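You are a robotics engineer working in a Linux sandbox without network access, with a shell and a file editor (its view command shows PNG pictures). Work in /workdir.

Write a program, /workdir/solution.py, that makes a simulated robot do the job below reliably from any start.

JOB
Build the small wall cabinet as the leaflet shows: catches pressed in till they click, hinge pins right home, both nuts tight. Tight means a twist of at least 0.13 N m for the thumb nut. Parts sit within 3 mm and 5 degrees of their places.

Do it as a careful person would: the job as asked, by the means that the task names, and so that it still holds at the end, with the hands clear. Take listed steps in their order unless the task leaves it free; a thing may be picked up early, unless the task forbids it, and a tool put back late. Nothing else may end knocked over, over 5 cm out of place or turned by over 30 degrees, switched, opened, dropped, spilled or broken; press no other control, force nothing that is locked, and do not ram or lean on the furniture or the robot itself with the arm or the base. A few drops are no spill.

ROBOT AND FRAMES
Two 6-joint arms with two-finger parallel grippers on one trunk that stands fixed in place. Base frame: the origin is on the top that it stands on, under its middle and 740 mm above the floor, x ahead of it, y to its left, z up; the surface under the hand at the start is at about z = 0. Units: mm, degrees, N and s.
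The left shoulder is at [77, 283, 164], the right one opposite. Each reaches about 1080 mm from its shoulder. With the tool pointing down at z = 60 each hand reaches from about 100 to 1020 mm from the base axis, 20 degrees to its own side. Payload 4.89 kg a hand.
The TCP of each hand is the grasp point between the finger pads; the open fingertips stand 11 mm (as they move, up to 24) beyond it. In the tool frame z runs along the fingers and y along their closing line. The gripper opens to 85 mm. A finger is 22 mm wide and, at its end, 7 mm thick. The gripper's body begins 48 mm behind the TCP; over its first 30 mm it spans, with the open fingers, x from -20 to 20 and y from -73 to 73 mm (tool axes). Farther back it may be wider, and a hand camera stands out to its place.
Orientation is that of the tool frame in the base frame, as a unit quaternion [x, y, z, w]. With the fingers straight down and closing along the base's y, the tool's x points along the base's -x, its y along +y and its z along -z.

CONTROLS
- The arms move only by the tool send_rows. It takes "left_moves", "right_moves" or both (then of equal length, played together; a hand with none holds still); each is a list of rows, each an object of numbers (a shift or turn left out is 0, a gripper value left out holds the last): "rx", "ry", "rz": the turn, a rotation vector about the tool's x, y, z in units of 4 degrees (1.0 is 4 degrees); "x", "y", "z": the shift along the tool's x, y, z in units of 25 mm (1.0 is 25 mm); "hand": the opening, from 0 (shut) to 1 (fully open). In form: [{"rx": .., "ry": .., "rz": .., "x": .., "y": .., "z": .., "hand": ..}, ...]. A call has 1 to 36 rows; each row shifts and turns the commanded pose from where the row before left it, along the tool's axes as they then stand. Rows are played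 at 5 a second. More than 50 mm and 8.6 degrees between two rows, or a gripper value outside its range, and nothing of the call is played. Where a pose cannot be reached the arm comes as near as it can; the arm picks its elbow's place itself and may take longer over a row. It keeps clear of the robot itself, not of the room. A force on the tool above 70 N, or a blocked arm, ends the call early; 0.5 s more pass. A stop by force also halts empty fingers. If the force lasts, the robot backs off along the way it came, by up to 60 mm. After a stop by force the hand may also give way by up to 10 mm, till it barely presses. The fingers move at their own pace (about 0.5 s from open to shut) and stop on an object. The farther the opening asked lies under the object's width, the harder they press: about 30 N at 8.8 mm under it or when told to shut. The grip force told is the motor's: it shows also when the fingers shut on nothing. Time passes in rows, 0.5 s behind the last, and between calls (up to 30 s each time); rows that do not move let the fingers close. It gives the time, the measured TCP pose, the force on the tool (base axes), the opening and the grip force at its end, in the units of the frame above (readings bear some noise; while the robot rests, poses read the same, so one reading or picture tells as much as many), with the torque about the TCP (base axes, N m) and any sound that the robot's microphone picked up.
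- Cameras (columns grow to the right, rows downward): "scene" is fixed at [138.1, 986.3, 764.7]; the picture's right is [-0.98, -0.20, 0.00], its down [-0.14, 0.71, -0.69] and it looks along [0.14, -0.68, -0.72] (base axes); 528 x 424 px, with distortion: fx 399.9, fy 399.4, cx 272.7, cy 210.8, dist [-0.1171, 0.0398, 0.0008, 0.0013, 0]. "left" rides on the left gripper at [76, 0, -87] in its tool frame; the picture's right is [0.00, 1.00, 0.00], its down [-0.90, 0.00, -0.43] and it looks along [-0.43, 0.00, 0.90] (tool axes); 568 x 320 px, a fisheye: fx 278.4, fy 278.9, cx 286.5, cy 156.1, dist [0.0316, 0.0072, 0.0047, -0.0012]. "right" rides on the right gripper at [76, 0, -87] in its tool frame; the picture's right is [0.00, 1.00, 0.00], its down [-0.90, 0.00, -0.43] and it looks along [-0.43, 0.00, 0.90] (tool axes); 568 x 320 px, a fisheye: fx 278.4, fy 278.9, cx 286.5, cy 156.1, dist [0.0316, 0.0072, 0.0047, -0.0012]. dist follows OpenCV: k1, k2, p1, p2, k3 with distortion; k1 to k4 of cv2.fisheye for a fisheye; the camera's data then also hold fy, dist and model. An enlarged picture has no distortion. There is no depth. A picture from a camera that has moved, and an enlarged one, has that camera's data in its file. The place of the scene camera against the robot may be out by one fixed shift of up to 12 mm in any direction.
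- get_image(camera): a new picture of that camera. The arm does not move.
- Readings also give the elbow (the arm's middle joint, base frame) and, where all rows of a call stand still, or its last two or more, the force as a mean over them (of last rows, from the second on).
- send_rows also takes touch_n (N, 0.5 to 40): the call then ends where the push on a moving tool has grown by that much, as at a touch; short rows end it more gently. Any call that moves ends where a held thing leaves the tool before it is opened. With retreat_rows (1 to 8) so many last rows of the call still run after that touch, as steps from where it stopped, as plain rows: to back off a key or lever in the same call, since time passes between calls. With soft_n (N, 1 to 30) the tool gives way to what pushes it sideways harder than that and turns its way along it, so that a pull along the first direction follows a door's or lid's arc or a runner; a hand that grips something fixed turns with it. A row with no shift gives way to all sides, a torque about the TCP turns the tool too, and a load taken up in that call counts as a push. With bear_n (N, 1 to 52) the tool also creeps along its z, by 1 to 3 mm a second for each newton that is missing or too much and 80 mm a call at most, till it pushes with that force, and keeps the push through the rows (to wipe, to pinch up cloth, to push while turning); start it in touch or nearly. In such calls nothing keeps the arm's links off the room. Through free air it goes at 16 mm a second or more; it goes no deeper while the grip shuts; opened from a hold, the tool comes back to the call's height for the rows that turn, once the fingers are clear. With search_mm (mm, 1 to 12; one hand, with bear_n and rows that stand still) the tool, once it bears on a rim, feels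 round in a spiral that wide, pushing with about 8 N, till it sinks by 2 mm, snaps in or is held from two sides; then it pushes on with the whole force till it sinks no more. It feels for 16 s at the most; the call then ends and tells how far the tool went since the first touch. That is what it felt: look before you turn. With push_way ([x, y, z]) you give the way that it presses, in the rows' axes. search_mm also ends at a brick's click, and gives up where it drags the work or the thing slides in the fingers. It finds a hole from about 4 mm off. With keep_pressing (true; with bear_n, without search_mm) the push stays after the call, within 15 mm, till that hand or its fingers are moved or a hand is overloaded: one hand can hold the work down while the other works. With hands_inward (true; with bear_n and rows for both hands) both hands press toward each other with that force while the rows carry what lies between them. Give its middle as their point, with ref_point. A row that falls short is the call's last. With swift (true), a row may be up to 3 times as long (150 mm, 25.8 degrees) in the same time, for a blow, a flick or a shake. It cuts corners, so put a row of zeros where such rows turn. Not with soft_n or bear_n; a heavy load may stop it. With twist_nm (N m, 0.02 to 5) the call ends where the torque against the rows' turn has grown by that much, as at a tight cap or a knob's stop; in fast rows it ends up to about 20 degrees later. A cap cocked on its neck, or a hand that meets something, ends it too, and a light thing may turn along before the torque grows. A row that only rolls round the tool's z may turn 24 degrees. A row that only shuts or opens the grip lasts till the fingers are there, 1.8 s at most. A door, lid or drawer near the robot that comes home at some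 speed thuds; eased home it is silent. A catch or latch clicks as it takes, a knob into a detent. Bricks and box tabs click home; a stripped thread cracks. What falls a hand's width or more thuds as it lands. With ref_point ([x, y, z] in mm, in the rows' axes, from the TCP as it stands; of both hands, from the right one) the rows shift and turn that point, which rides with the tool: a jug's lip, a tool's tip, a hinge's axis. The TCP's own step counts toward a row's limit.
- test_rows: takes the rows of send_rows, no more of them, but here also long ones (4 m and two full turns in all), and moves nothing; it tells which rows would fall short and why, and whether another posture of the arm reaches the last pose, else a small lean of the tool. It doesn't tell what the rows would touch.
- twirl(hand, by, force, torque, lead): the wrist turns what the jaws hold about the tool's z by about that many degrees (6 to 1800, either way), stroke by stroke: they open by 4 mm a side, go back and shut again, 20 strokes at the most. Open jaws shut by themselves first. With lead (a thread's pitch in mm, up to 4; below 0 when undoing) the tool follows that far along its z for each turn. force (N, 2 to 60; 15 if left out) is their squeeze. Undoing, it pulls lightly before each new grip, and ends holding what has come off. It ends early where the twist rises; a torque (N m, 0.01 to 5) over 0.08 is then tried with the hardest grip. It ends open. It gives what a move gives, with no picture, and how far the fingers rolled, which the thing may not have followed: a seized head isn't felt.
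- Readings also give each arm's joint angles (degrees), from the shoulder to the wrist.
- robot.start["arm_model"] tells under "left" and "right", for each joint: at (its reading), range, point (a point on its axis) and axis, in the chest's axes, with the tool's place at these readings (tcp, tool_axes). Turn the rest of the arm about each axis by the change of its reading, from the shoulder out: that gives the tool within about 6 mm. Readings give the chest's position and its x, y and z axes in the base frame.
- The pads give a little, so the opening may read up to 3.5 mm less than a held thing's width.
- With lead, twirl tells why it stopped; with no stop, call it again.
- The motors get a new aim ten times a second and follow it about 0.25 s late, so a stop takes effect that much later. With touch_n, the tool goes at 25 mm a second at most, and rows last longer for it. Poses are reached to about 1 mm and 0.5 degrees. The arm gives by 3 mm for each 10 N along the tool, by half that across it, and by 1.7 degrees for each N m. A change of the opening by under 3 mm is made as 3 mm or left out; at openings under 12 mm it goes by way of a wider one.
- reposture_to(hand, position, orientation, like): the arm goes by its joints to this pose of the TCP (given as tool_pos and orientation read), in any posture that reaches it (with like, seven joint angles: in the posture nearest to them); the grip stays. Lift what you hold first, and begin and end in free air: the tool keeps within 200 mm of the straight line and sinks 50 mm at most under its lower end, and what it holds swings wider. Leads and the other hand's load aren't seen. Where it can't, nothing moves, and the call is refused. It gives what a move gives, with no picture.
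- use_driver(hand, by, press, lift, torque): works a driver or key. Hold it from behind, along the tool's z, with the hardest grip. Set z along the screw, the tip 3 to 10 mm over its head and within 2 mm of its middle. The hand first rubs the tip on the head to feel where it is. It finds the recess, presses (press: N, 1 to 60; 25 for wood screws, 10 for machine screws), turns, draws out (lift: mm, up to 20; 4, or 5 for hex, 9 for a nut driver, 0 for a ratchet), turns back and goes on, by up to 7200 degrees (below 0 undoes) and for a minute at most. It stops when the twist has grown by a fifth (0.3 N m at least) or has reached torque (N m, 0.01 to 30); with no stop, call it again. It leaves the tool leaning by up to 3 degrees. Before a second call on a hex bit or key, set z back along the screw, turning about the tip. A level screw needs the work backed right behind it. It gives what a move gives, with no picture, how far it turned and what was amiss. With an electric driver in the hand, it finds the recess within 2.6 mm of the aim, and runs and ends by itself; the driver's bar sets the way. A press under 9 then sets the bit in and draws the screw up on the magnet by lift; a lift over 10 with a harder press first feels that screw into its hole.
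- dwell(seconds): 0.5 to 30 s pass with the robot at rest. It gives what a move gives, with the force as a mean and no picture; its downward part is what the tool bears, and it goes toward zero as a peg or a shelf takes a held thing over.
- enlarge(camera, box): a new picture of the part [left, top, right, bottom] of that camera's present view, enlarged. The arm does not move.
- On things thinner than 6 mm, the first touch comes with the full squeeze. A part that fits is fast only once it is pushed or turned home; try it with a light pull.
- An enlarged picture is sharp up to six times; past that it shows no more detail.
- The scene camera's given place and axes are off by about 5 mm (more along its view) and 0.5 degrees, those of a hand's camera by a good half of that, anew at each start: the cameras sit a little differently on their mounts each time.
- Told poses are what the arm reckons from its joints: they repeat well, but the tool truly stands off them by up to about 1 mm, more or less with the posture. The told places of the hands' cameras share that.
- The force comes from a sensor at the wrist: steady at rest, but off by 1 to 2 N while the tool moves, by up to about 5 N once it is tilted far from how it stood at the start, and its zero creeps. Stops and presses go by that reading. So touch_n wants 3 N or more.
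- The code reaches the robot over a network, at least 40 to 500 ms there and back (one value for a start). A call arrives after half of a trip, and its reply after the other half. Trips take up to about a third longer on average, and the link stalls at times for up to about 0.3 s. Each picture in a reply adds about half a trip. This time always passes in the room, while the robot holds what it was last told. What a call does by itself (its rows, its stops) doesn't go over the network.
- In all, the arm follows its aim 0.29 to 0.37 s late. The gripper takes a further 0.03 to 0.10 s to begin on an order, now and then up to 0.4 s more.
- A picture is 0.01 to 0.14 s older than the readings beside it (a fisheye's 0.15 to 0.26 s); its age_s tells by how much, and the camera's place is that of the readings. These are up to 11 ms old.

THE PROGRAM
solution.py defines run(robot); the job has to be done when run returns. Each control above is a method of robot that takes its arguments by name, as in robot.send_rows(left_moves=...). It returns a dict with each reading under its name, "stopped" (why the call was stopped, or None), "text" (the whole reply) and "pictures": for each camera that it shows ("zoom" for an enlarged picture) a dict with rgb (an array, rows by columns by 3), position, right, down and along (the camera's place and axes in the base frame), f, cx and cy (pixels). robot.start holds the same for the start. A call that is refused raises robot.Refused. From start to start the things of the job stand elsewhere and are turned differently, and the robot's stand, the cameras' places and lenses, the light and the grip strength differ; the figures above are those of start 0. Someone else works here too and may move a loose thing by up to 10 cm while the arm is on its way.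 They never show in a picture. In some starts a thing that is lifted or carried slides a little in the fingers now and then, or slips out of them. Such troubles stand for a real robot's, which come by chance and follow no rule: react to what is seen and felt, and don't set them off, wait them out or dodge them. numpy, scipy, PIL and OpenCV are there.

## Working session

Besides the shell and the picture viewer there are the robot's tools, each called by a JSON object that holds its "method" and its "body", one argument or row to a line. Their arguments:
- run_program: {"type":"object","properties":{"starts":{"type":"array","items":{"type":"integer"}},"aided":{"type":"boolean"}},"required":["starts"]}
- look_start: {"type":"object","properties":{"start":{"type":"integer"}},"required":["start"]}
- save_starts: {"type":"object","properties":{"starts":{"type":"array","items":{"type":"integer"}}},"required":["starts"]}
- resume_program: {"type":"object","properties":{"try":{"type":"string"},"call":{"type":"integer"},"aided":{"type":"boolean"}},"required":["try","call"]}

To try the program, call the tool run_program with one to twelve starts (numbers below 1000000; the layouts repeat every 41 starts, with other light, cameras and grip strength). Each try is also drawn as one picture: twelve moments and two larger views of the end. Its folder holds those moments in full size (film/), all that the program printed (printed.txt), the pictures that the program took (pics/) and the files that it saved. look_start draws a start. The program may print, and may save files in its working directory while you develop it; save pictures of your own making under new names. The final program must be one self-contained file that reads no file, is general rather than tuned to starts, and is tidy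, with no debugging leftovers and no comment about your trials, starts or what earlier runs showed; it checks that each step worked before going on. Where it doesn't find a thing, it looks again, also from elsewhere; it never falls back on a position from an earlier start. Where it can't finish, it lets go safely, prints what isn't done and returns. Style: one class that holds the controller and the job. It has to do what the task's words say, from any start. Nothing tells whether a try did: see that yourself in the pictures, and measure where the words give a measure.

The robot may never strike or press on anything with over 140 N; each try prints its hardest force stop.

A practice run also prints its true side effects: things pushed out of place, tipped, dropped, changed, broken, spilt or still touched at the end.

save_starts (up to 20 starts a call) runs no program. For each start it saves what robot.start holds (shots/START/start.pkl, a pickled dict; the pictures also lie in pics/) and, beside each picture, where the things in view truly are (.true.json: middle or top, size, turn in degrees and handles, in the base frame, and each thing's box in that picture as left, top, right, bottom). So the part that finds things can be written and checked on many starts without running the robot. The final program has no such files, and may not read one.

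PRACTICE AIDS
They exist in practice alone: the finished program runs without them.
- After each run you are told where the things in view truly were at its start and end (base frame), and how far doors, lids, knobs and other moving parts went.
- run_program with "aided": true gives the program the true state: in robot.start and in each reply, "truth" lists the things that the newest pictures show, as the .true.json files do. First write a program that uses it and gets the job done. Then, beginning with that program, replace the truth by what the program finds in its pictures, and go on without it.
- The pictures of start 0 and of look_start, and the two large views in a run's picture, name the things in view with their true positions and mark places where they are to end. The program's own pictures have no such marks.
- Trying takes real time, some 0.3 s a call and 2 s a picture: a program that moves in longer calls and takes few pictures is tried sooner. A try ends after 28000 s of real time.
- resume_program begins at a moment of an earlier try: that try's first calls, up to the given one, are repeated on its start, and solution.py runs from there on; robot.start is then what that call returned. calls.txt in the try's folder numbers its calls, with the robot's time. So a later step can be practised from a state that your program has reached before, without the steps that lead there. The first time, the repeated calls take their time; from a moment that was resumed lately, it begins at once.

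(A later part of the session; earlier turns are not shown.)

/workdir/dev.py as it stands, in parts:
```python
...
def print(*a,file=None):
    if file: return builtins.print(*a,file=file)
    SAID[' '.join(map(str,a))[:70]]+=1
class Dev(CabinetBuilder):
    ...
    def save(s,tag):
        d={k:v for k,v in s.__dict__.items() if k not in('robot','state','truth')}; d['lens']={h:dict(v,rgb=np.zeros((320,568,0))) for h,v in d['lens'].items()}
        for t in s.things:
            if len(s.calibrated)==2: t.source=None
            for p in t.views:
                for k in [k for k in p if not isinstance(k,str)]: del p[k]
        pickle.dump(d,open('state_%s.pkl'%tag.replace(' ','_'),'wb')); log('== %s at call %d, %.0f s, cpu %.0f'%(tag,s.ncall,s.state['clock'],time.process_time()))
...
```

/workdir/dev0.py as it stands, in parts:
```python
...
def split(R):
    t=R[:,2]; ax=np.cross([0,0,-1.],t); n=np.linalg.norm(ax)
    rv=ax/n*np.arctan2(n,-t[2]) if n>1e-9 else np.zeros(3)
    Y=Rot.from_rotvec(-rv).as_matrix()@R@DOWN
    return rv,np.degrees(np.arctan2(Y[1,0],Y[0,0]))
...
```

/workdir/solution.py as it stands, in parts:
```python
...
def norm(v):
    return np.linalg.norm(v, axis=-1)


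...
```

{"method": "run_program", "body": {
  "starts": [452,456,460,464,468,472,476,480,483,485,489,490]
}}

```text
start 452: the program ran to its end; ended at 1638 s after 580 calls; force stops 0; side effects: none; picture: runs/041_start452/film.png
truly, at the start (base frame, mm): small cabinet middle [404.0, 180.0, 46.0], turned -92.0 degrees; slotted shelf middle [397.0, -73.0, 42.0], turned -1.0 degrees; slotted shelf middle [396.0, -108.0, 42.0], turned -1.0 degrees; long divider middle [398.0, -38.0, 35.0], turned -1.0 degrees; guard rail middle [395.0, -143.0, 22.0], turned -91.0 degrees; guard rail middle [394.0, -178.0, 22.0], turned -91.0 degrees; guard rail middle [393.0, -213.0, 22.0], turned -91.0 degrees; small cabinet door middle [387.0, 512.0, 51.0], turned 178.0 degrees; hinge pin middle [215.0, 333.0, 24.0], turned 15.0 degrees; spacer middle [255.0, 178.0, 10.0], turned -25.0 degrees; hinge pin middle [215.0, 11.0, 24.0], turned 165.0 degrees; spacer middle [92.0, 295.0, 10.0], turned 119.0 degrees; pull bar middle [450.0, -299.0, 4.0], turned -150.0 degrees; magnet catch middle [163.0, 179.0, 7.0], turned -32.0 degrees; thumb nut middle [74.0, 159.0, 9.0], turned -166.0 degrees; magnet catch middle [157.0, 141.0, 7.0], turned -23.0 degrees
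truly, at the end (base frame, mm): small cabinet middle [405.0, 181.0, 46.0], turned -92.0 degrees; slotted shelf middle [414.0, 226.0, 42.0], turned -2.0 degrees; slotted shelf middle [410.0, 134.0, 42.0], turned -2.0 degrees; long divider middle [411.0, 180.0, 35.0], turned 88.0 degrees; guard rail middle [412.0, 193.0, 74.0], turned -92.0 degrees; guard rail middle [416.0, 288.0, 74.0], turned -92.0 degrees; guard rail middle [409.0, 101.0, 74.0], turned -92.0 degrees; small cabinet door middle [405.0, 180.0, 106.0], turned -92.0 degrees; hinge pin middle [289.0, 50.0, 85.0], turned 180.0 degrees; spacer middle [504.0, 224.0, 107.0], turned 64.0 degrees; hinge pin middle [300.0, 320.0, 85.0], turned -7.0 degrees; spacer middle [499.0, 128.0, 107.0], turned -123.0 degrees; pull bar middle [502.0, 177.0, 121.0], turned -92.0 degrees; magnet catch middle [503.0, 252.0, 73.0], turned -52.0 degrees; thumb nut middle [499.0, 128.0, 133.0], turned -127.0 degrees; magnet catch middle [495.0, 64.0, 73.0], turned 72.0 degrees
catch 2: the lying catch was not where it had been seen
The cabinet is built.

start 456: the program ran to its end; ended at 2242 s after 710 calls; force stops 0; side effects: none; picture: runs/041_start456/film.png
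truly, at the start (base frame, mm): small cabinet middle [362.0, 91.0, 46.0], turned 4.0 degrees; slotted shelf middle [315.0, -105.0, 42.0], turned 0.0 degrees; slotted shelf middle [315.0, -140.0, 42.0], turned 0.0 degrees; long divider middle [315.0, -70.0, 35.0], turned 0.0 degrees; guard rail middle [315.0, -175.0, 22.0], turned -90.0 degrees; guard rail middle [315.0, -210.0, 22.0], turned -90.0 degrees; guard rail middle [315.0, -245.0, 22.0], turned -90.0 degrees; small cabinet door middle [415.0, 540.0, 51.0], turned 172.0 degrees; hinge pin middle [165.0, 333.0, 24.0], turned 15.0 degrees; spacer middle [76.0, 165.0, 10.0], turned 49.0 degrees; hinge pin middle [165.0, 11.0, 24.0], turned 165.0 degrees; spacer middle [51.0, 69.0, 10.0], turned 162.0 degrees; pull bar middle [273.0, -329.0, 4.0], turned -167.0 degrees; magnet catch middle [60.0, 222.0, 7.0], turned 75.0 degrees; thumb nut middle [316.0, 320.0, 9.0], turned 3.0 degrees; magnet catch middle [118.0, 189.0, 7.0], turned 76.0 degrees
truly, at the end (base frame, mm): small cabinet middle [346.0, 94.0, 46.0], turned 4.0 degrees; slotted shelf middle [391.0, 105.0, 42.0], turned 94.0 degrees; slotted shelf middle [300.0, 98.0, 42.0], turned -86.0 degrees; long divider middle [346.0, 101.0, 35.0], turned 4.0 degrees; guard rail middle [238.0, 92.0, 74.0], turned 4.0 degrees; guard rail middle [333.0, 100.0, 74.0], turned 4.0 degrees; guard rail middle [424.0, 107.0, 74.0], turned 4.0 degrees; small cabinet door middle [346.0, 95.0, 106.0], turned 4.0 degrees; hinge pin middle [220.0, -26.0, 85.0], turned 94.0 degrees; spacer middle [387.0, 194.0, 107.0], turned -72.0 degrees; pull bar middle [339.0, 191.0, 121.0], turned -176.0 degrees; thumb nut middle [291.0, 187.0, 133.0], turned -28.0 degrees; thumb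 nut middle [387.0, 195.0, 133.0], turned 172.0 degrees; red jam jar middle [290.0, -605.0, 40.0], turned -90.0 degrees; red jam jar middle [382.0, -605.0, 40.0], turned -90.0 degrees; glass lid middle [198.0, -975.0, 7.0], turned -90.0 degrees
shelf 2: the shelf did not go in
door: the door's knuckles did not go between the cabinet's
pull bar: the bar slipped out of the fingers
The cabinet is built.

start 460: the program ran to its end; ended at 1467 s after 565 calls; force stops 0; side effects: none; picture: runs/041_start460/film.png
truly, at the start (base frame, mm): small cabinet middle [409.0, 181.0, 46.0], turned -91.0 degrees; slotted shelf middle [410.0, -74.0, 42.0], turned 5.0 degrees; slotted shelf middle [413.0, -109.0, 42.0], turned 5.0 degrees; long divider middle [407.0, -39.0, 35.0], turned 5.0 degrees; guard rail middle [417.0, -144.0, 22.0], turned -85.0 degrees; guard rail middle [420.0, -179.0, 22.0], turned -85.0 degrees; guard rail middle [423.0, -214.0, 22.0], turned -85.0 degrees; small cabinet door middle [435.0, 562.0, 51.0], turned -170.0 degrees; hinge pin middle [206.0, 365.0, 24.0], turned 15.0 degrees; spacer middle [130.0, 142.0, 10.0], turned -134.0 degrees; hinge pin middle [204.0, 44.0, 24.0], turned 164.0 degrees; spacer middle [256.0, 39.0, 10.0], turned 155.0 degrees; pull bar middle [314.0, -342.0, 4.0], turned 19.0 degrees; magnet catch middle [205.0, 222.0, 12.0], turned -90.0 degrees; thumb nut middle [131.0, 247.0, 9.0], turned -122.0 degrees; magnet catch middle [103.0, 70.0, 7.0], turned -138.0 degrees
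truly, at the end (base frame, mm): small cabinet middle [424.0, 237.0, 46.0], turned -92.0 degrees; slotted shelf middle [432.0, 283.0, 42.0], turned -2.0 degrees; slotted shelf middle [429.0, 191.0, 42.0], turned -2.0 degrees; long divider middle [431.0, 237.0, 35.0], turned 88.0 degrees; guard rail middle [431.0, 249.0, 74.0], turned -92.0 degrees; guard rail middle [434.0, 344.0, 74.0], turned -92.0 degrees; small cabinet door middle [424.0, 235.0, 106.0], turned -92.0 degrees; hinge pin middle [309.0, 105.0, 85.0], turned 179.0 degrees; spacer middle [519.0, 183.0, 107.0], turned -153.0 degrees; hinge pin middle [319.0, 375.0, 85.0], turned -6.0 degrees; spacer middle [523.0, 280.0, 107.0], turned -116.0 degrees; pull bar middle [521.0, 232.0, 121.0], turned 88.0 degrees; magnet catch middle [515.0, 120.0, 73.0], turned -107.0 degrees; thumb nut middle [519.0, 184.0, 133.0], turned -115.0 degrees; magnet catch middle [521.0, 308.0, 73.0], turned 176.0 degrees; thumb nut middle [523.0, 279.0, 133.0], turned 35.0 degrees
shelf 2: the shelf did not go in
The cabinet is built.

start 464: the program ran to its end; ended at 1523 s after 533 calls; force stops 0; side effects: none; picture: runs/041_start464/film.png
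truly, at the start (base frame, mm): small cabinet middle [424.0, 134.0, 46.0], turned -78.0 degrees; slotted shelf middle [418.0, -130.0, 42.0], turned 6.0 degrees; slotted shelf middle [422.0, -165.0, 42.0], turned 6.0 degrees; long divider middle [415.0, -95.0, 35.0], turned 6.0 degrees; guard rail middle [426.0, -200.0, 22.0], turned -84.0 degrees; guard rail middle [430.0, -235.0, 22.0], turned -84.0 degrees; guard rail middle [434.0, -269.0, 22.0], turned -84.0 degrees; small cabinet door middle [344.0, 537.0, 51.0], turned -166.0 degrees; hinge pin middle [227.0, 330.0, 24.0], turned 16.0 degrees; spacer middle [176.0, 82.0, 10.0], turned -30.0 degrees; hinge pin middle [228.0, 9.0, 24.0], turned 165.0 degrees; spacer middle [71.0, 123.0, 10.0], turned 151.0 degrees; pull bar middle [356.0, -355.0, 4.0], turned 0.0 degrees; magnet catch middle [107.0, 196.0, 7.0], turned -68.0 degrees; thumb nut middle [172.0, 335.0, 9.0], turned -16.0 degrees; magnet catch middle [169.0, 211.0, 7.0], turned -29.0 degrees
truly, at the end (base frame, mm): small cabinet middle [426.0, 133.0, 46.0], turned -78.0 degrees; slotted shelf middle [423.0, 179.0, 42.0], turned 12.0 degrees; slotted shelf middle [442.0, 89.0, 42.0], turned 12.0 degrees; long divider middle [432.0, 134.0, 35.0], turned -78.0 degrees; guard rail middle [429.0, 147.0, 74.0], turned -78.0 degrees; guard rail middle [410.0, 240.0, 74.0], turned -78.0 degrees; small cabinet door middle [426.0, 133.0, 106.0], turned -78.0 degrees; hinge pin middle [290.0, 242.0, 85.0], turned 167.0 degrees; spacer middle [511.0, 200.0, 107.0], turned 56.0 degrees; hinge pin middle [346.0, -22.0, 85.0], turned 14.0 degrees; pull bar middle [521.0, 153.0, 121.0], turned -78.0 degrees; magnet catch middle [503.0, 226.0, 73.0], turned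 -21.0 degrees; thumb nut middle [531.0, 106.0, 133.0], turned -61.0 degrees; magnet catch middle [542.0, 42.0, 73.0], turned -61.0 degrees; thumb nut middle [511.0, 200.0, 133.0], turned -178.0 degrees; glass lid middle [248.0, -975.0, 7.0], turned -90.0 degrees
The cabinet is built.

start 468: the program ran to its end; ended at 2162 s after 690 calls; force stops 0; side effects: none; picture: runs/041_start468/film.png
truly, at the start (base frame, mm): small cabinet middle [437.0, 191.0, 46.0], turned -91.0 degrees; slotted shelf middle [407.0, -57.0, 42.0], turned -6.0 degrees; slotted shelf middle [404.0, -92.0, 42.0], turned -6.0 degrees; long divider middle [411.0, -23.0, 35.0], turned -6.0 degrees; guard rail middle [400.0, -127.0, 22.0], turned -96.0 degrees; guard rail middle [396.0, -162.0, 22.0], turned -96.0 degrees; guard rail middle [392.0, -197.0, 22.0], turned -96.0 degrees; small cabinet door middle [388.0, 534.0, 51.0], turned 173.0 degrees; hinge pin middle [215.0, 333.0, 24.0], turned 15.0 degrees; spacer middle [137.0, 143.0, 10.0], turned -150.0 degrees; hinge pin middle [215.0, 11.0, 24.0], turned 165.0 degrees; spacer middle [219.0, -134.0, 10.0], turned 80.0 degrees; pull bar middle [438.0, -267.0, 4.0], turned -4.0 degrees; magnet catch middle [148.0, 374.0, 7.0], turned -147.0 degrees; thumb nut middle [133.0, 192.0, 9.0], turned -165.0 degrees; magnet catch middle [215.0, 154.0, 12.0], turned -90.0 degrees
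truly, at the end (base frame, mm): small cabinet middle [439.0, 189.0, 46.0], turned -91.0 degrees; slotted shelf middle [445.0, 143.0, 42.0], turned -1.0 degrees; slotted shelf middle [446.0, 234.0, 42.0], turned -1.0 degrees; long divider middle [445.0, 188.0, 35.0], turned 89.0 degrees; guard rail middle [444.0, 110.0, 74.0], turned -91.0 degrees; guard rail middle [446.0, 201.0, 74.0], turned -91.0 degrees; guard rail middle [447.0, 296.0, 74.0], turned -91.0 degrees; small cabinet door middle [439.0, 188.0, 106.0], turned -91.0 degrees; hinge pin middle [326.0, 56.0, 85.0], turned -171.0 degrees; spacer middle [535.0, 139.0, 107.0], turned -115.0 degrees; hinge pin middle [331.0, 325.0, 85.0], turned -7.0 degrees; spacer middle [536.0, 234.0, 107.0], turned 94.0 degrees; pull bar middle [535.0, 186.0, 121.0], turned -92.0 degrees; magnet catch middle [535.0, 262.0, 73.0], turned 173.0 degrees; thumb nut middle [534.0, 138.0, 133.0], turned -152.0 degrees; magnet catch middle [531.0, 74.0, 73.0], turned -106.0 degrees
catch 2: the lying catch has to be taken in another way
catch 2: the grip missed the lying catch
catch 2: the lying catch was not where it had been seen
catch 2: the lying catch was not where it had been seen
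catch 2: no hand can bring the lying catch
catch 2: the lying catch has to be taken in another way
spacer 1: the spacer was not where it had been seen
The cabinet is built.

start 472: the program ran to its end; ended at 1723 s after 641 calls; force stops 0; side effects: none; picture: runs/041_start472/film.png
truly, at the start (base frame, mm): small cabinet middle [432.0, 145.0, 46.0], turned -81.0 degrees; slotted shelf middle [372.0, -132.0, 42.0], turned 12.0 degrees; slotted shelf middle [380.0, -166.0, 42.0], turned 12.0 degrees; long divider middle [365.0, -97.0, 35.0], turned 12.0 degrees; guard rail middle [387.0, -200.0, 22.0], turned -78.0 degrees; guard rail middle [395.0, -235.0, 22.0], turned -78.0 degrees; guard rail middle [402.0, -269.0, 22.0], turned -78.0 degrees; small cabinet door middle [467.0, 530.0, 51.0], turned 177.0 degrees; hinge pin middle [217.0, 357.0, 24.0], turned 16.0 degrees; spacer middle [536.0, 368.0, 10.0], turned -165.0 degrees; hinge pin middle [232.0, 36.0, 24.0], turned 169.0 degrees; spacer middle [162.0, -44.0, 10.0], turned 68.0 degrees; pull bar middle [410.0, -303.0, 22.0], turned 12.0 degrees; magnet catch middle [144.0, 186.0, 7.0], turned -25.0 degrees; thumb nut middle [138.0, 243.0, 9.0], turned -88.0 degrees; magnet catch middle [131.0, 116.0, 7.0], turned 142.0 degrees
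truly, at the end (base frame, mm): small cabinet middle [442.0, 149.0, 46.0], turned -79.0 degrees; slotted shelf middle [440.0, 195.0, 42.0], turned 11.0 degrees; slotted shelf middle [457.0, 105.0, 42.0], turned 11.0 degrees; long divider middle [449.0, 150.0, 35.0], turned 101.0 degrees; guard rail middle [428.0, 256.0, 74.0], turned -79.0 degrees; guard rail middle [464.0, 72.0, 74.0], turned -79.0 degrees; guard rail middle [446.0, 163.0, 74.0], turned -79.0 degrees; small cabinet door middle [442.0, 150.0, 106.0], turned -79.0 degrees; hinge pin middle [309.0, 261.0, 85.0], turned -170.0 degrees; spacer middle [547.0, 121.0, 107.0], turned -169.0 degrees; hinge pin middle [360.0, -4.0, 85.0], turned 20.0 degrees; pull bar middle [537.0, 168.0, 121.0], turned 101.0 degrees; thumb nut middle [528.0, 215.0, 133.0], turned -48.0 degrees; thumb nut middle [546.0, 121.0, 133.0], turned 135.0 degrees; glass lid middle [248.0, -975.0, 7.0], turned -90.0 degrees; red jam jar middle [340.0, -605.0, 40.0], turned -90.0 degrees
nut 2: the nut was not where it had been seen
nut 2: the nut was not where it had been seen
nut 2: the nut was not where it had been seen
The cabinet is built.

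start 476: the program ran to its end; ended at 1555 s after 590 calls; force stops 0; side effects: none; picture: runs/041_start476/film.png
truly, at the start (base frame, mm): small cabinet middle [408.0, 98.0, 46.0], turned -90.0 degrees; slotted shelf middle [294.0, -163.0, 42.0], turned 0.0 degrees; slotted shelf middle [294.0, -198.0, 42.0], turned 0.0 degrees; long divider middle [294.0, -128.0, 35.0], turned 0.0 degrees; guard rail middle [294.0, -233.0, 22.0], turned -90.0 degrees; guard rail middle [294.0, -268.0, 22.0], turned -90.0 degrees; guard rail middle [294.0, -303.0, 22.0], turned -90.0 degrees; small cabinet door middle [333.0, 494.0, 51.0], turned -177.0 degrees; hinge pin middle [227.0, 307.0, 24.0], turned 14.0 degrees; spacer middle [447.0, 328.0, 10.0], turned 28.0 degrees; hinge pin middle [219.0, -14.0, 24.0], turned 163.0 degrees; spacer middle [306.0, -79.0, 10.0], turned -129.0 degrees; pull bar middle [214.0, -394.0, 4.0], turned 160.0 degrees; magnet catch middle [112.0, 151.0, 7.0], turned 7.0 degrees; thumb nut middle [103.0, 202.0, 9.0], turned -5.0 degrees; magnet catch middle [222.0, 129.0, 12.0], turned -91.0 degrees
truly, at the end (base frame, mm): small cabinet middle [409.0, 97.0, 46.0], turned -90.0 degrees; slotted shelf middle [416.0, 51.0, 42.0], turned 0.0 degrees; slotted shelf middle [416.0, 143.0, 42.0], turned 0.0 degrees; long divider middle [416.0, 97.0, 35.0], turned 90.0 degrees; guard rail middle [416.0, 18.0, 74.0], turned -90.0 degrees; guard rail middle [416.0, 110.0, 74.0], turned -90.0 degrees; guard rail middle [415.0, 205.0, 74.0], turned -90.0 degrees; small cabinet door middle [410.0, 97.0, 106.0], turned -90.0 degrees; hinge pin middle [299.0, 231.0, 85.0], turned 175.0 degrees; spacer middle [506.0,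 145.0, 107.0], turned -31.0 degrees; hinge pin middle [300.0, -38.0, 85.0], turned 7.0 degrees; pull bar middle [507.0, 96.0, 121.0], turned -90.0 degrees; magnet catch middle [504.0, 173.0, 73.0], turned 55.0 degrees; thumb nut middle [507.0, 145.0, 133.0], turned -37.0 degrees; magnet catch middle [505.0, -15.0, 73.0], turned -92.0 degrees; thumb nut middle [507.0, 49.0, 133.0], turned -55.0 degrees
catch 2: the lying catch was not where it had been seen
catch 2: the lying catch was not where it had been seen
The cabinet is built.

start 480: the program ran to its end; ended at 1534 s after 600 calls; force stops 0; side effects: none; picture: runs/041_start480/film.png
truly, at the start (base frame, mm): small cabinet middle [355.0, 0.0, 46.0], turned 1.0 degrees; slotted shelf middle [326.0, -200.0, 42.0], turned 3.0 degrees; slotted shelf middle [328.0, -235.0, 42.0], turned 3.0 degrees; long divider middle [324.0, -165.0, 35.0], turned 3.0 degrees; guard rail middle [330.0, -270.0, 22.0], turned -87.0 degrees; guard rail middle [331.0, -305.0, 22.0], turned -87.0 degrees; guard rail middle [333.0, -340.0, 22.0], turned -87.0 degrees; small cabinet door middle [446.0, 449.0, 51.0], turned 169.0 degrees; hinge pin middle [165.0, 233.0, 24.0], turned 15.0 degrees; hinge pin middle [165.0, -88.0, 24.0], turned 165.0 degrees; spacer middle [195.0, -213.0, 10.0], turned 100.0 degrees; pull bar middle [335.0, -375.0, 22.0], turned 3.0 degrees; magnet catch middle [107.0, 136.0, 7.0], turned -27.0 degrees; thumb nut middle [374.0, 209.0, 9.0], turned 70.0 degrees; thumb nut middle [113.0, -157.0, 9.0], turned -62.0 degrees; red jam jar middle [382.0, -521.0, 40.0], turned -90.0 degrees
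truly, at the end (base frame, mm): small cabinet middle [341.0, 2.0, 46.0], turned 2.0 degrees; slotted shelf middle [295.0, 7.0, 42.0], turned -88.0 degrees; slotted shelf middle [387.0, 10.0, 42.0], turned -88.0 degrees; long divider middle [340.0, 9.0, 35.0], turned 2.0 degrees; guard rail middle [327.0, 9.0, 74.0], turned -178.0 degrees; guard rail middle [232.0, 5.0, 74.0], turned 2.0 degrees; guard rail middle [420.0, 11.0, 74.0], turned 2.0 degrees; small cabinet door middle [341.0, 3.0, 106.0], turned 2.0 degrees; hinge pin middle [479.0, -103.0, 85.0], turned -82.0 degrees; spacer middle [386.0, 100.0, 107.0], turned 82.0 degrees; hinge pin middle [210.0, -112.0, 85.0], turned 86.0 degrees; spacer middle [290.0, 98.0, 107.0], turned 176.0 degrees; pull bar middle [338.0, 99.0, 121.0], turned 2.0 degrees; magnet catch middle [451.0, 101.0, 73.0], turned -102.0 degrees; thumb nut middle [290.0, 98.0, 133.0], turned 49.0 degrees; thumb nut middle [386.0, 101.0, 133.0], turned -3.0 degrees
The cabinet is built.

start 483: the program ran to its end; ended at 1653 s after 641 calls; force stops 0; side effects: none; picture: runs/041_start483/film.png
truly, at the start (base frame, mm): small cabinet middle [381.0, 132.0, 46.0], turned 94.0 degrees; slotted shelf middle [414.0, -148.0, 42.0], turned 7.0 degrees; slotted shelf middle [418.0, -183.0, 42.0], turned 7.0 degrees; long divider middle [410.0, -113.0, 35.0], turned 7.0 degrees; guard rail middle [422.0, -218.0, 22.0], turned -83.0 degrees; guard rail middle [427.0, -253.0, 22.0], turned -83.0 degrees; guard rail middle [431.0, -287.0, 22.0], turned -83.0 degrees; small cabinet door middle [357.0, 534.0, 51.0], turned 175.0 degrees; spacer middle [212.0, 329.0, 10.0], turned 6.0 degrees; hinge pin middle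 [149.0, 29.0, 24.0], turned 164.0 degrees; spacer middle [345.0, 323.0, 10.0], turned 169.0 degrees; pull bar middle [500.0, -363.0, 4.0], turned -141.0 degrees; thumb nut middle [26.0, 189.0, 9.0], turned -70.0 degrees; magnet catch middle [150.0, 171.0, 12.0], turned -90.0 degrees; thumb nut middle [137.0, 117.0, 19.0], turned 133.0 degrees; leaflet middle [625.0, 151.0, 133.0], turned -89.0 degrees
truly, at the end (base frame, mm): small cabinet middle [380.0, 132.0, 46.0], turned 94.0 degrees; slotted shelf middle [370.0, 178.0, 42.0], turned 4.0 degrees; slotted shelf middle [376.0, 86.0, 42.0], turned 4.0 degrees; long divider middle [374.0, 132.0, 35.0], turned 94.0 degrees; guard rail middle [380.0, 24.0, 74.0], turned -86.0 degrees; guard rail middle [368.0, 211.0, 74.0], turned -86.0 degrees; small cabinet door middle [380.0, 131.0, 106.0], turned 94.0 degrees; hinge pin middle [481.0, 274.0, 85.0], turned 4.0 degrees; spacer middle [279.0, 173.0, 107.0], turned -109.0 degrees; hinge pin middle [499.0, 5.0, 85.0], turned -177.0 degrees; spacer middle [286.0, 77.0, 107.0], turned 161.0 degrees; pull bar middle [283.0, 125.0, 121.0], turned -87.0 degrees; thumb nut middle [286.0, 76.0, 133.0], turned -40.0 degrees; thumb nut middle [280.0, 172.0, 133.0], turned 171.0 degrees; red jam jar middle [290.0, -605.0, 40.0], turned -90.0 degrees; red jam jar middle [382.0, -605.0, 40.0], turned -90.0 degrees
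catch 2: the lying catch was not where it had been seen
catch 2: the grip missed the upturned catch
catch 2: the lying catch has to be taken in another way
spacer 1: the spacer slipped out of the fingers
The cabinet is built.

start 485: the program ran to its end; ended at 1735 s after 715 calls; force stops 0; side effects: none; picture: runs/041_start485/film.png
truly, at the start (base frame, mm): small cabinet middle [429.0, 229.0, 46.0], turned -96.0 degrees; slotted shelf middle [365.0, -5.0, 42.0], turned 0.0 degrees; slotted shelf middle [365.0, -40.0, 42.0], turned 0.0 degrees; long divider middle [365.0, 30.0, 35.0], turned 0.0 degrees; guard rail middle [365.0, -75.0, 22.0], turned -90.0 degrees; guard rail middle [365.0, -110.0, 22.0], turned -90.0 degrees; guard rail middle [365.0, -145.0, 22.0], turned -90.0 degrees; small cabinet door middle [259.0, 647.0, 51.0], turned 179.0 degrees; hinge pin middle [211.0, 421.0, 24.0], turned 12.0 degrees; spacer middle [252.0, 379.0, 10.0], turned 49.0 degrees; hinge pin middle [192.0, 101.0, 24.0], turned 161.0 degrees; spacer middle [257.0, 139.0, 10.0], turned -127.0 degrees; pull bar middle [318.0, -228.0, 4.0], turned -22.0 degrees; magnet catch middle [73.0, 275.0, 7.0], turned 29.0 degrees; thumb nut middle [348.0, 447.0, 9.0], turned -49.0 degrees; magnet catch middle [125.0, 252.0, 7.0], turned 101.0 degrees
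truly, at the end (base frame, mm): small cabinet middle [432.0, 229.0, 46.0], turned -96.0 degrees; slotted shelf middle [443.0, 274.0, 42.0], turned -6.0 degrees; slotted shelf middle [434.0, 183.0, 42.0], turned -6.0 degrees; long divider middle [439.0, 228.0, 35.0], turned 84.0 degrees; guard rail middle [440.0, 241.0, 74.0], turned -96.0 degrees; small cabinet door middle [432.0, 228.0, 106.0], turned -96.0 degrees; hinge pin middle [308.0, 106.0, 85.0], turned -145.0 degrees; spacer middle [523.0, 169.0, 107.0], turned -137.0 degrees; hinge pin middle [336.0, 374.0, 85.0], turned -12.0 degrees; pull bar middle [528.0, 217.0, 121.0], turned 84.0 degrees; thumb nut middle [523.0, 170.0, 133.0], turned -15.0 degrees; thumb nut middle [533.0, 265.0, 133.0], turned 126.0 degrees; glass lid middle [248.0, -875.0, 7.0], turned -90.0 degrees; red jam jar middle [340.0, -505.0, 40.0], turned -90.0 degrees; leaflet middle [654.0, -690.0, 133.0], turned -90.0 degrees
nut 2: the nut slipped out of the fingers
nut 2: the nut was not where it had been seen
The cabinet is built.

start 489: the program ran to its end; ended at 1813 s after 663 calls; force stops 0; side effects: none; picture: runs/041_start489/film.png
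truly, at the start (base frame, mm): small cabinet middle [417.0, 264.0, 46.0], turned -89.0 degrees; slotted shelf middle [385.0, -28.0, 42.0], turned 7.0 degrees; slotted shelf middle [389.0, -63.0, 42.0], turned 7.0 degrees; long divider middle [381.0, 7.0, 35.0], turned 7.0 degrees; guard rail middle [393.0, -98.0, 22.0], turned -83.0 degrees; guard rail middle [397.0, -133.0, 22.0], turned -83.0 degrees; guard rail middle [401.0, -167.0, 22.0], turned -83.0 degrees; small cabinet door middle [310.0, 654.0, 51.0], turned -167.0 degrees; hinge pin middle [241.0, 417.0, 24.0], turned 16.0 degrees; spacer middle [189.0, 215.0, 10.0], turned 74.0 degrees; hinge pin middle [246.0, 96.0, 24.0], turned 166.0 degrees; spacer middle [332.0, 456.0, 10.0], turned -24.0 degrees; pull bar middle [172.0, -35.0, 4.0], turned -86.0 degrees; magnet catch middle [243.0, 274.0, 12.0], turned -89.0 degrees; thumb nut middle [190.0, 383.0, 9.0], turned -163.0 degrees; magnet catch middle [244.0, 238.0, 12.0], turned -89.0 degrees
truly, at the end (base frame, mm): small cabinet middle [419.0, 267.0, 46.0], turned -89.0 degrees; slotted shelf middle [425.0, 313.0, 42.0], turned 1.0 degrees; slotted shelf middle [427.0, 221.0, 42.0], turned 1.0 degrees; long divider middle [426.0, 267.0, 35.0], turned 91.0 degrees; guard rail middle [423.0, 375.0, 74.0], turned -89.0 degrees; guard rail middle [425.0, 280.0, 74.0], turned -89.0 degrees; small cabinet door middle [419.0, 267.0, 106.0], turned -89.0 degrees; hinge pin middle [306.0, 400.0, 85.0], turned 172.0 degrees; spacer middle [514.0, 317.0, 107.0], turned -83.0 degrees; hinge pin middle [312.0, 130.0, 85.0], turned 121.0 degrees; spacer middle [517.0, 222.0, 107.0], turned -100.0 degrees; pull bar middle [515.0, 269.0, 121.0], turned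 -89.0 degrees; magnet catch middle [512.0, 344.0, 73.0], turned -103.0 degrees; thumb nut middle [517.0, 221.0, 133.0], turned 167.0 degrees; magnet catch middle [516.0, 156.0, 73.0], turned -103.0 degrees; thumb nut middle [515.0, 317.0, 133.0], turned -81.0 degrees
divider: the divider slipped out of the fingers
hinge pin 2: no way to the cabinet with the pin
spacer 1: the spacer was not where it had been seen
nut 1: the nut slipped out of the fingers
The cabinet is built.

start 490: the program ran to its end; ended at 1518 s after 535 calls; force stops 0; side effects: none; picture: runs/041_start490/film.png
truly, at the start (base frame, mm): small cabinet middle [433.0, 274.0, 46.0], turned -88.0 degrees; slotted shelf middle [297.0, 0.0, 42.0], turned 1.0 degrees; slotted shelf middle [297.0, -35.0, 42.0], turned 1.0 degrees; long divider middle [296.0, 35.0, 35.0], turned 1.0 degrees; guard rail middle [298.0, -70.0, 22.0], turned -89.0 degrees; guard rail middle [299.0, -105.0, 22.0], turned -89.0 degrees; guard rail middle [299.0, -140.0, 22.0], turned -89.0 degrees; small cabinet door middle [330.0, 643.0, 51.0], turned -171.0 degrees; hinge pin middle [219.0, 430.0, 24.0], turned 21.0 degrees; spacer middle [149.0, 140.0, 10.0], turned -150.0 degrees; hinge pin middle [248.0, 110.0, 24.0], turned 170.0 degrees; spacer middle [525.0, 83.0, 10.0], turned 110.0 degrees; pull bar middle [287.0, -218.0, 4.0], turned 6.0 degrees; magnet catch middle [232.0, 288.0, 12.0], turned -85.0 degrees; thumb nut middle [167.0, 347.0, 9.0], turned 59.0 degrees; magnet catch middle [138.0, 236.0, 7.0], turned 25.0 degrees
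truly, at the end (base frame, mm): small cabinet middle [435.0, 272.0, 46.0], turned -88.0 degrees; slotted shelf middle [444.0, 226.0, 42.0], turned 2.0 degrees; slotted shelf middle [440.0, 317.0, 42.0], turned 2.0 degrees; long divider middle [442.0, 271.0, 35.0], turned 92.0 degrees; guard rail middle [445.0, 193.0, 74.0], turned -88.0 degrees; guard rail middle [441.0, 284.0, 74.0], turned -88.0 degrees; guard rail middle [438.0, 380.0, 74.0], turned -88.0 degrees; small cabinet door middle [435.0, 271.0, 106.0], turned -88.0 degrees; hinge pin middle [320.0, 402.0, 85.0], turned 10.0 degrees; spacer middle [533.0, 227.0, 107.0], turned -153.0 degrees; hinge pin middle [330.0, 133.0, 85.0], turned 22.0 degrees; spacer middle [530.0, 322.0, 107.0], turned -173.0 degrees; pull bar middle [532.0, 274.0, 121.0], turned -89.0 degrees; magnet catch middle [534.0, 162.0, 73.0], turned -99.0 degrees; thumb nut middle [530.0, 323.0, 133.0], turned -169.0 degrees; magnet catch middle [527.0, 350.0, 73.0], turned 121.0 degrees
The cabinet is built.
```

```bash
cd /workdir; cmp solution.py runs/041_start452/solution.py && echo same; python3 - <<'E'
import numpy as np
# cabinet (x,y,yaw), then parts (kind,x,y,z) as reported at the end
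D={452:((405,181,-92),"s414,226,42 s410,134,42 d411,180,35 r412,193,74 r416,288,74 r409,101,74 D405,180,106 p289,50,85 p300,320,85 a504,224,107 a499,128,107 b502,177,121 c503,252,73 c495,64,73 n499,128,133"),
456:((346,94,4),"s391,105,42 s300,98,42 d346,101,35 r238,92,74 r333,100,74 r424,107,74 D346,95,106 p220,-26,85 a387,194,107 b339,191,121 n291,187,133 n387,195,133"),
460:((424,237,-92),"s432,283,42 s429,191,42 d431,237,35 r431,249,74 r434,344,74 D424,235,106 p309,105,85 p319,375,85 a519,183,107 a523,280,107 b521,232,121 c515,120,73 c521,308,73 n519,184,133 n523,279,133"),
464:((426,133,-78),"s423,179,42 s442,89,42 d432,134,35 r429,147,74 r410,240,74 D426,133,106 p290,242,85 p346,-22,85 a511,200,107 b521,153,121 c503,226,73 c542,42,73 n531,106,133 n511,200,133"),
468:((439,189,-91),"s445,143,42 s446,234,42 d445,188,35 r444,110,74 r446,201,74 r447,296,74 D439,188,106 p326,56,85 p331,325,85 a535,139,107 a536,234,107 b535,186,121 c535,262,73 c531,74,73 n534,138,133"),
472:((442,149,-79),"s440,195,42 s457,105,42 d449,150,35 r428,256,74 r464,72,74 r446,163,74 D442,150,106 p309,261,85 p360,-4,85 a547,121,107 b537,168,121 n528,215,133 n546,121,133"),
476:((409,97,-90),"s416,51,42 s416,143,42 d416,97,35 r416,18,74 r416,110,74 r415,205,74 D410,97,106 p299,231,85 p300,-38,85 a506,145,107 b507,96,121 c504,173,73 c505,-15,73 n507,145,133 n507,49,133"),
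480:((341,2,2),"s295,7,42 s387,10,42 d340,9,35 r327,9,74 r232,5,74 r420,11,74 D341,3,106 p479,-103,85 p210,-112,85 a386,100,107 a290,98,107 b338,99,121 c451,101,73 n290,98,133 n386,101,133"),
483:((380,132,94),"s370,178,42 s376,86,42 d374,132,35 r380,24,74 r368,211,74 D380,131,106 p481,274,85 p499,5,85 a279,173,107 a286,77,107 b283,125,121 n286,76,133 n280,172,133"),
485:((432,229,-96),"s443,274,42 s434,183,42 d439,228,35 r440,241,74 D432,228,106 p308,106,85 p336,374,85 a523,169,107 b528,217,121 n523,170,133 n533,265,133"),
489:((419,267,-89),"s425,313,42 s427,221,42 d426,267,35 r423,375,74 r425,280,74 D419,267,106 p306,400,85 p312,130,85 a514,317,107 a517,222,107 b515,269,121 c512,344,73 c516,156,73 n517,221,133 n515,317,133"),
490:((435,272,-88),"s444,226,42 s440,317,42 d442,271,35 r445,193,74 r441,284,74 r438,380,74 D435,271,106 p320,402,85 p330,133,85 a533,227,107 a530,322,107 b532,274,121 c534,162,73 c527,350,73 n530,323,133")}
N={'s':[(46,0,42),(-46,0,42)],'d':[(0,0,35)],'r':[(x,0,74) for x in(-108,-13,79)],'D':[(0,-6.75,106)],'p':[(s*134.5,-117,85.5) for s in(1,-1)],'a':[(s*48,90,107) for s in(1,-1)],'b':[(0,90,121)],'c':[(113,88,73),(-75,88,73)],'n':[(s*48,90,133.5) for s in(1,-1)]}
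for n,((x,y,a),t) in D.items():
    c,s=np.cos(np.radians(a)),np.sin(np.radians(a)); e=[]
    for w in t.split():
        p=np.array(eval(w[1:]),float); d=p[:2]-(x,y); q=np.array([c*d[0]+s*d[1],-s*d[0]+c*d[1]-6.75,p[2]])
        e.append((min(np.linalg.norm(q-k) for k in N[w[0]]),w[0]))
    print(n,len(e),'listed, worst %.1f mm (%s)'%max(e))
E
python3 - <<'E'
from PIL import Image, ImageDraw
import glob
fs=sorted(glob.glob('/workdir/runs/041_start*/film.png')); M=Image.new('RGB',(4*480,3*400))
for k,f in enumerate(fs):
    im=Image.open(f).convert('RGB').crop((160,630,520,930)).resize((480,400),Image.LANCZOS); ImageDraw.Draw(im).text((4,4),f.split('/')[-2],fill=(255,255,255)); M.paste(im,(k%4*480,k//4*400))
M.save('/workdir/view/a.png')
E
ls runs/041_start456/film
```

```text
same
452 15 listed, worst 2.0 mm (n)
456 12 listed, worst 1.2 mm (n)
460 15 listed, worst 2.7 mm (n)
464 14 listed, worst 0.9 mm (r)
468 15 listed, worst 1.7 mm (n)
472 13 listed, worst 1.4 mm (p)
476 15 listed, worst 1.6 mm (b)
480 15 listed, worst 1.2 mm (n)
483 13 listed, worst 1.7 mm (n)
485 11 listed, worst 2.2 mm (a)
489 15 listed, worst 1.4 mm (a)
490 15 listed, worst 1.4 mm (b)
00_0s.png
01_48s.png
02_137s.png
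03_196s.png
04_316s.png
05_496s.png
06_763s.png
07_991s.png
08_1230s.png
09_1437s.png
10_1779s.png
11_2242s.png
```

View /workdir/view/a.png

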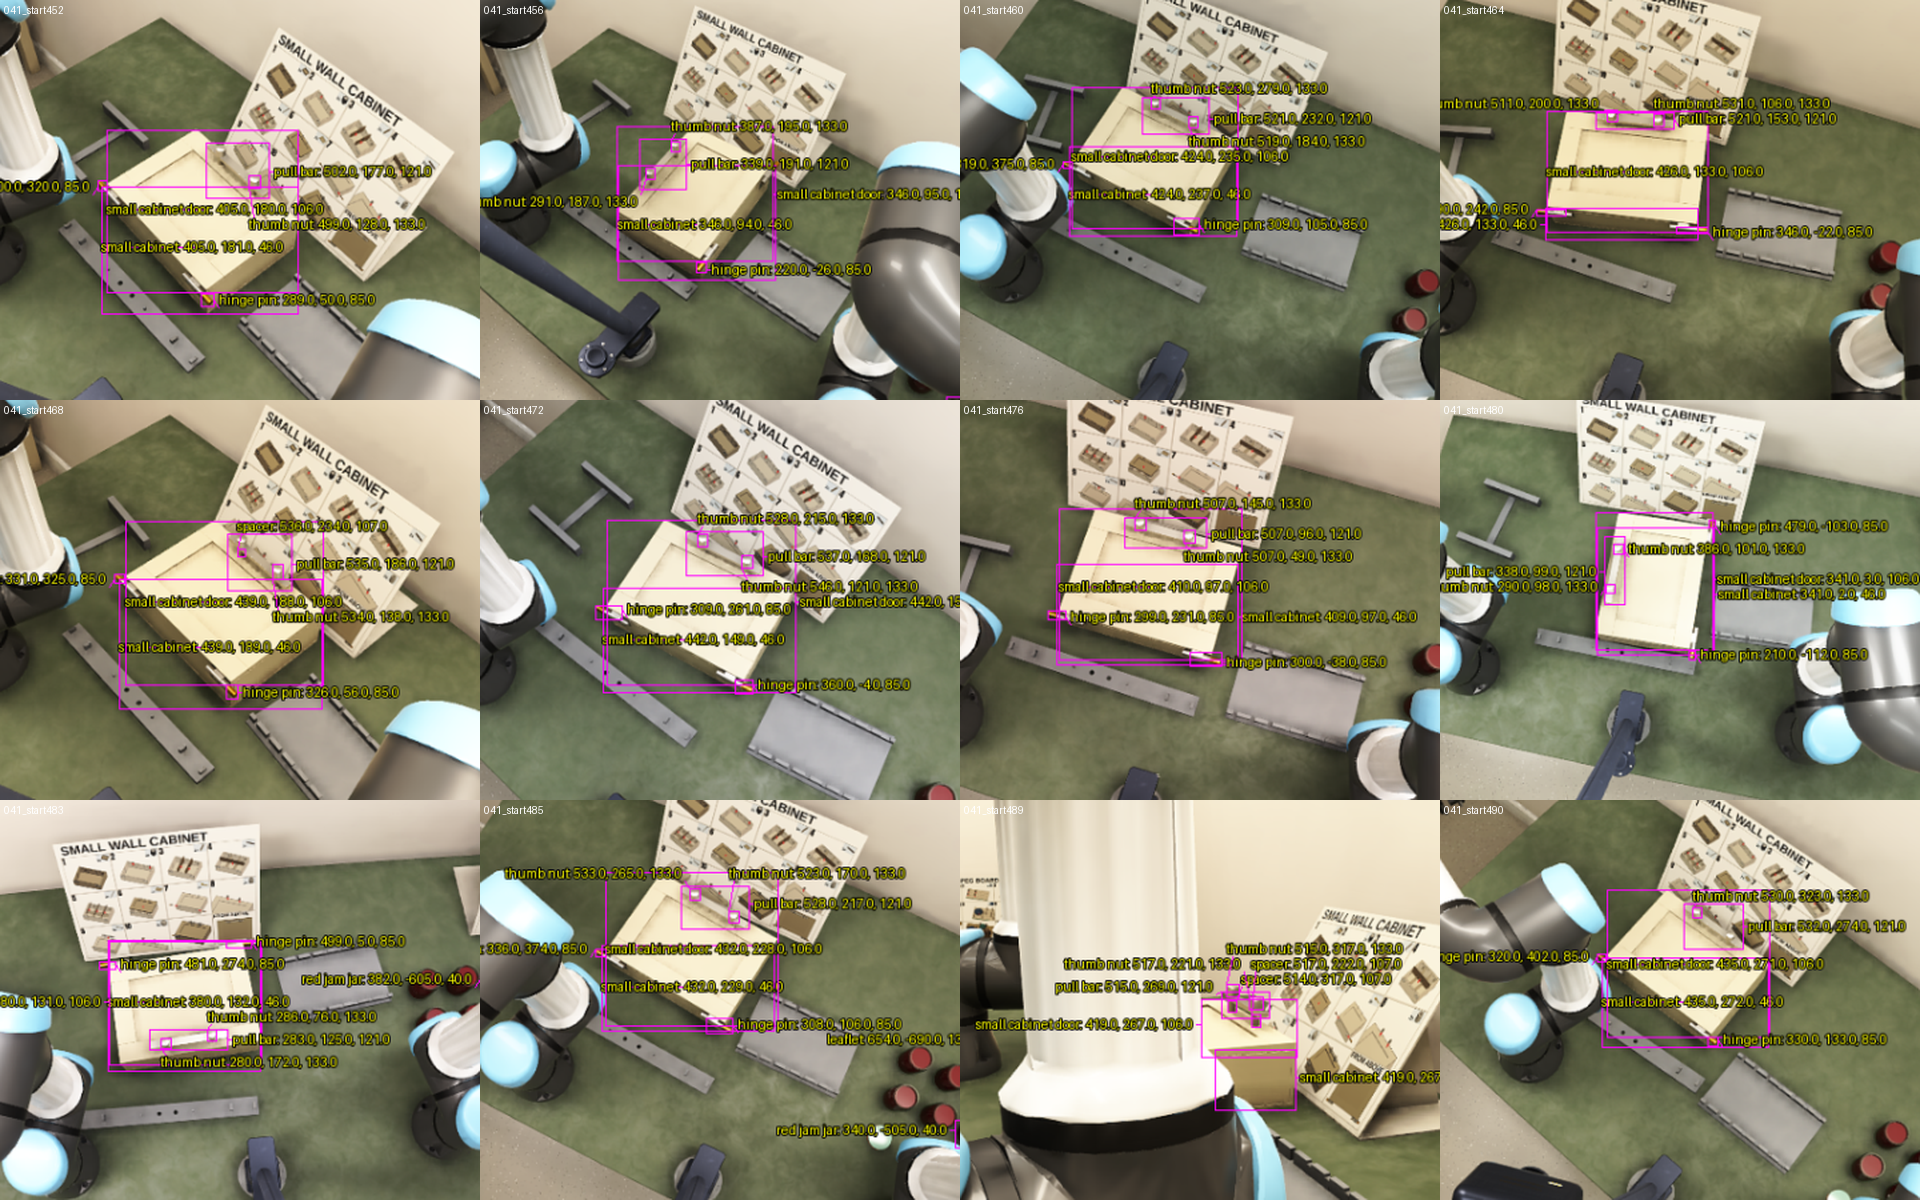

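```bash
cd /workdir; grep -nE "open\(|pickle|truth\b.*\[|\.note\(|imread|np\.load|TODO|start [0-9]" solution.py; grep -c "^class " solution.py; python3 -c "import solution; print(callable(solution.run))"; cmp solution.py runs/041_start490/solution.py && echo "same as tried"; cat runs/041_start*/printed.txt | sed 's/^[^:]*: //' | sort | uniq -c | sort -rn
```

```text
1
True
same as tried
     12 The cabinet is built.
      6 the lying catch was not where it had been seen
      4 the nut was not where it had been seen
      3 the lying catch has to be taken in another way
      2 the spacer was not where it had been seen
      2 the shelf did not go in
      2 the nut slipped out of the fingers
      1 the spacer slipped out of the fingers
      1 the grip missed the upturned catch
      1 the grip missed the lying catch
      1 the door's knuckles did not go between the cabinet's
      1 the divider slipped out of the fingers
      1 the bar slipped out of the fingers
      1 no way to the cabinet with the pin
      1 no hand can bring the lying catch
```

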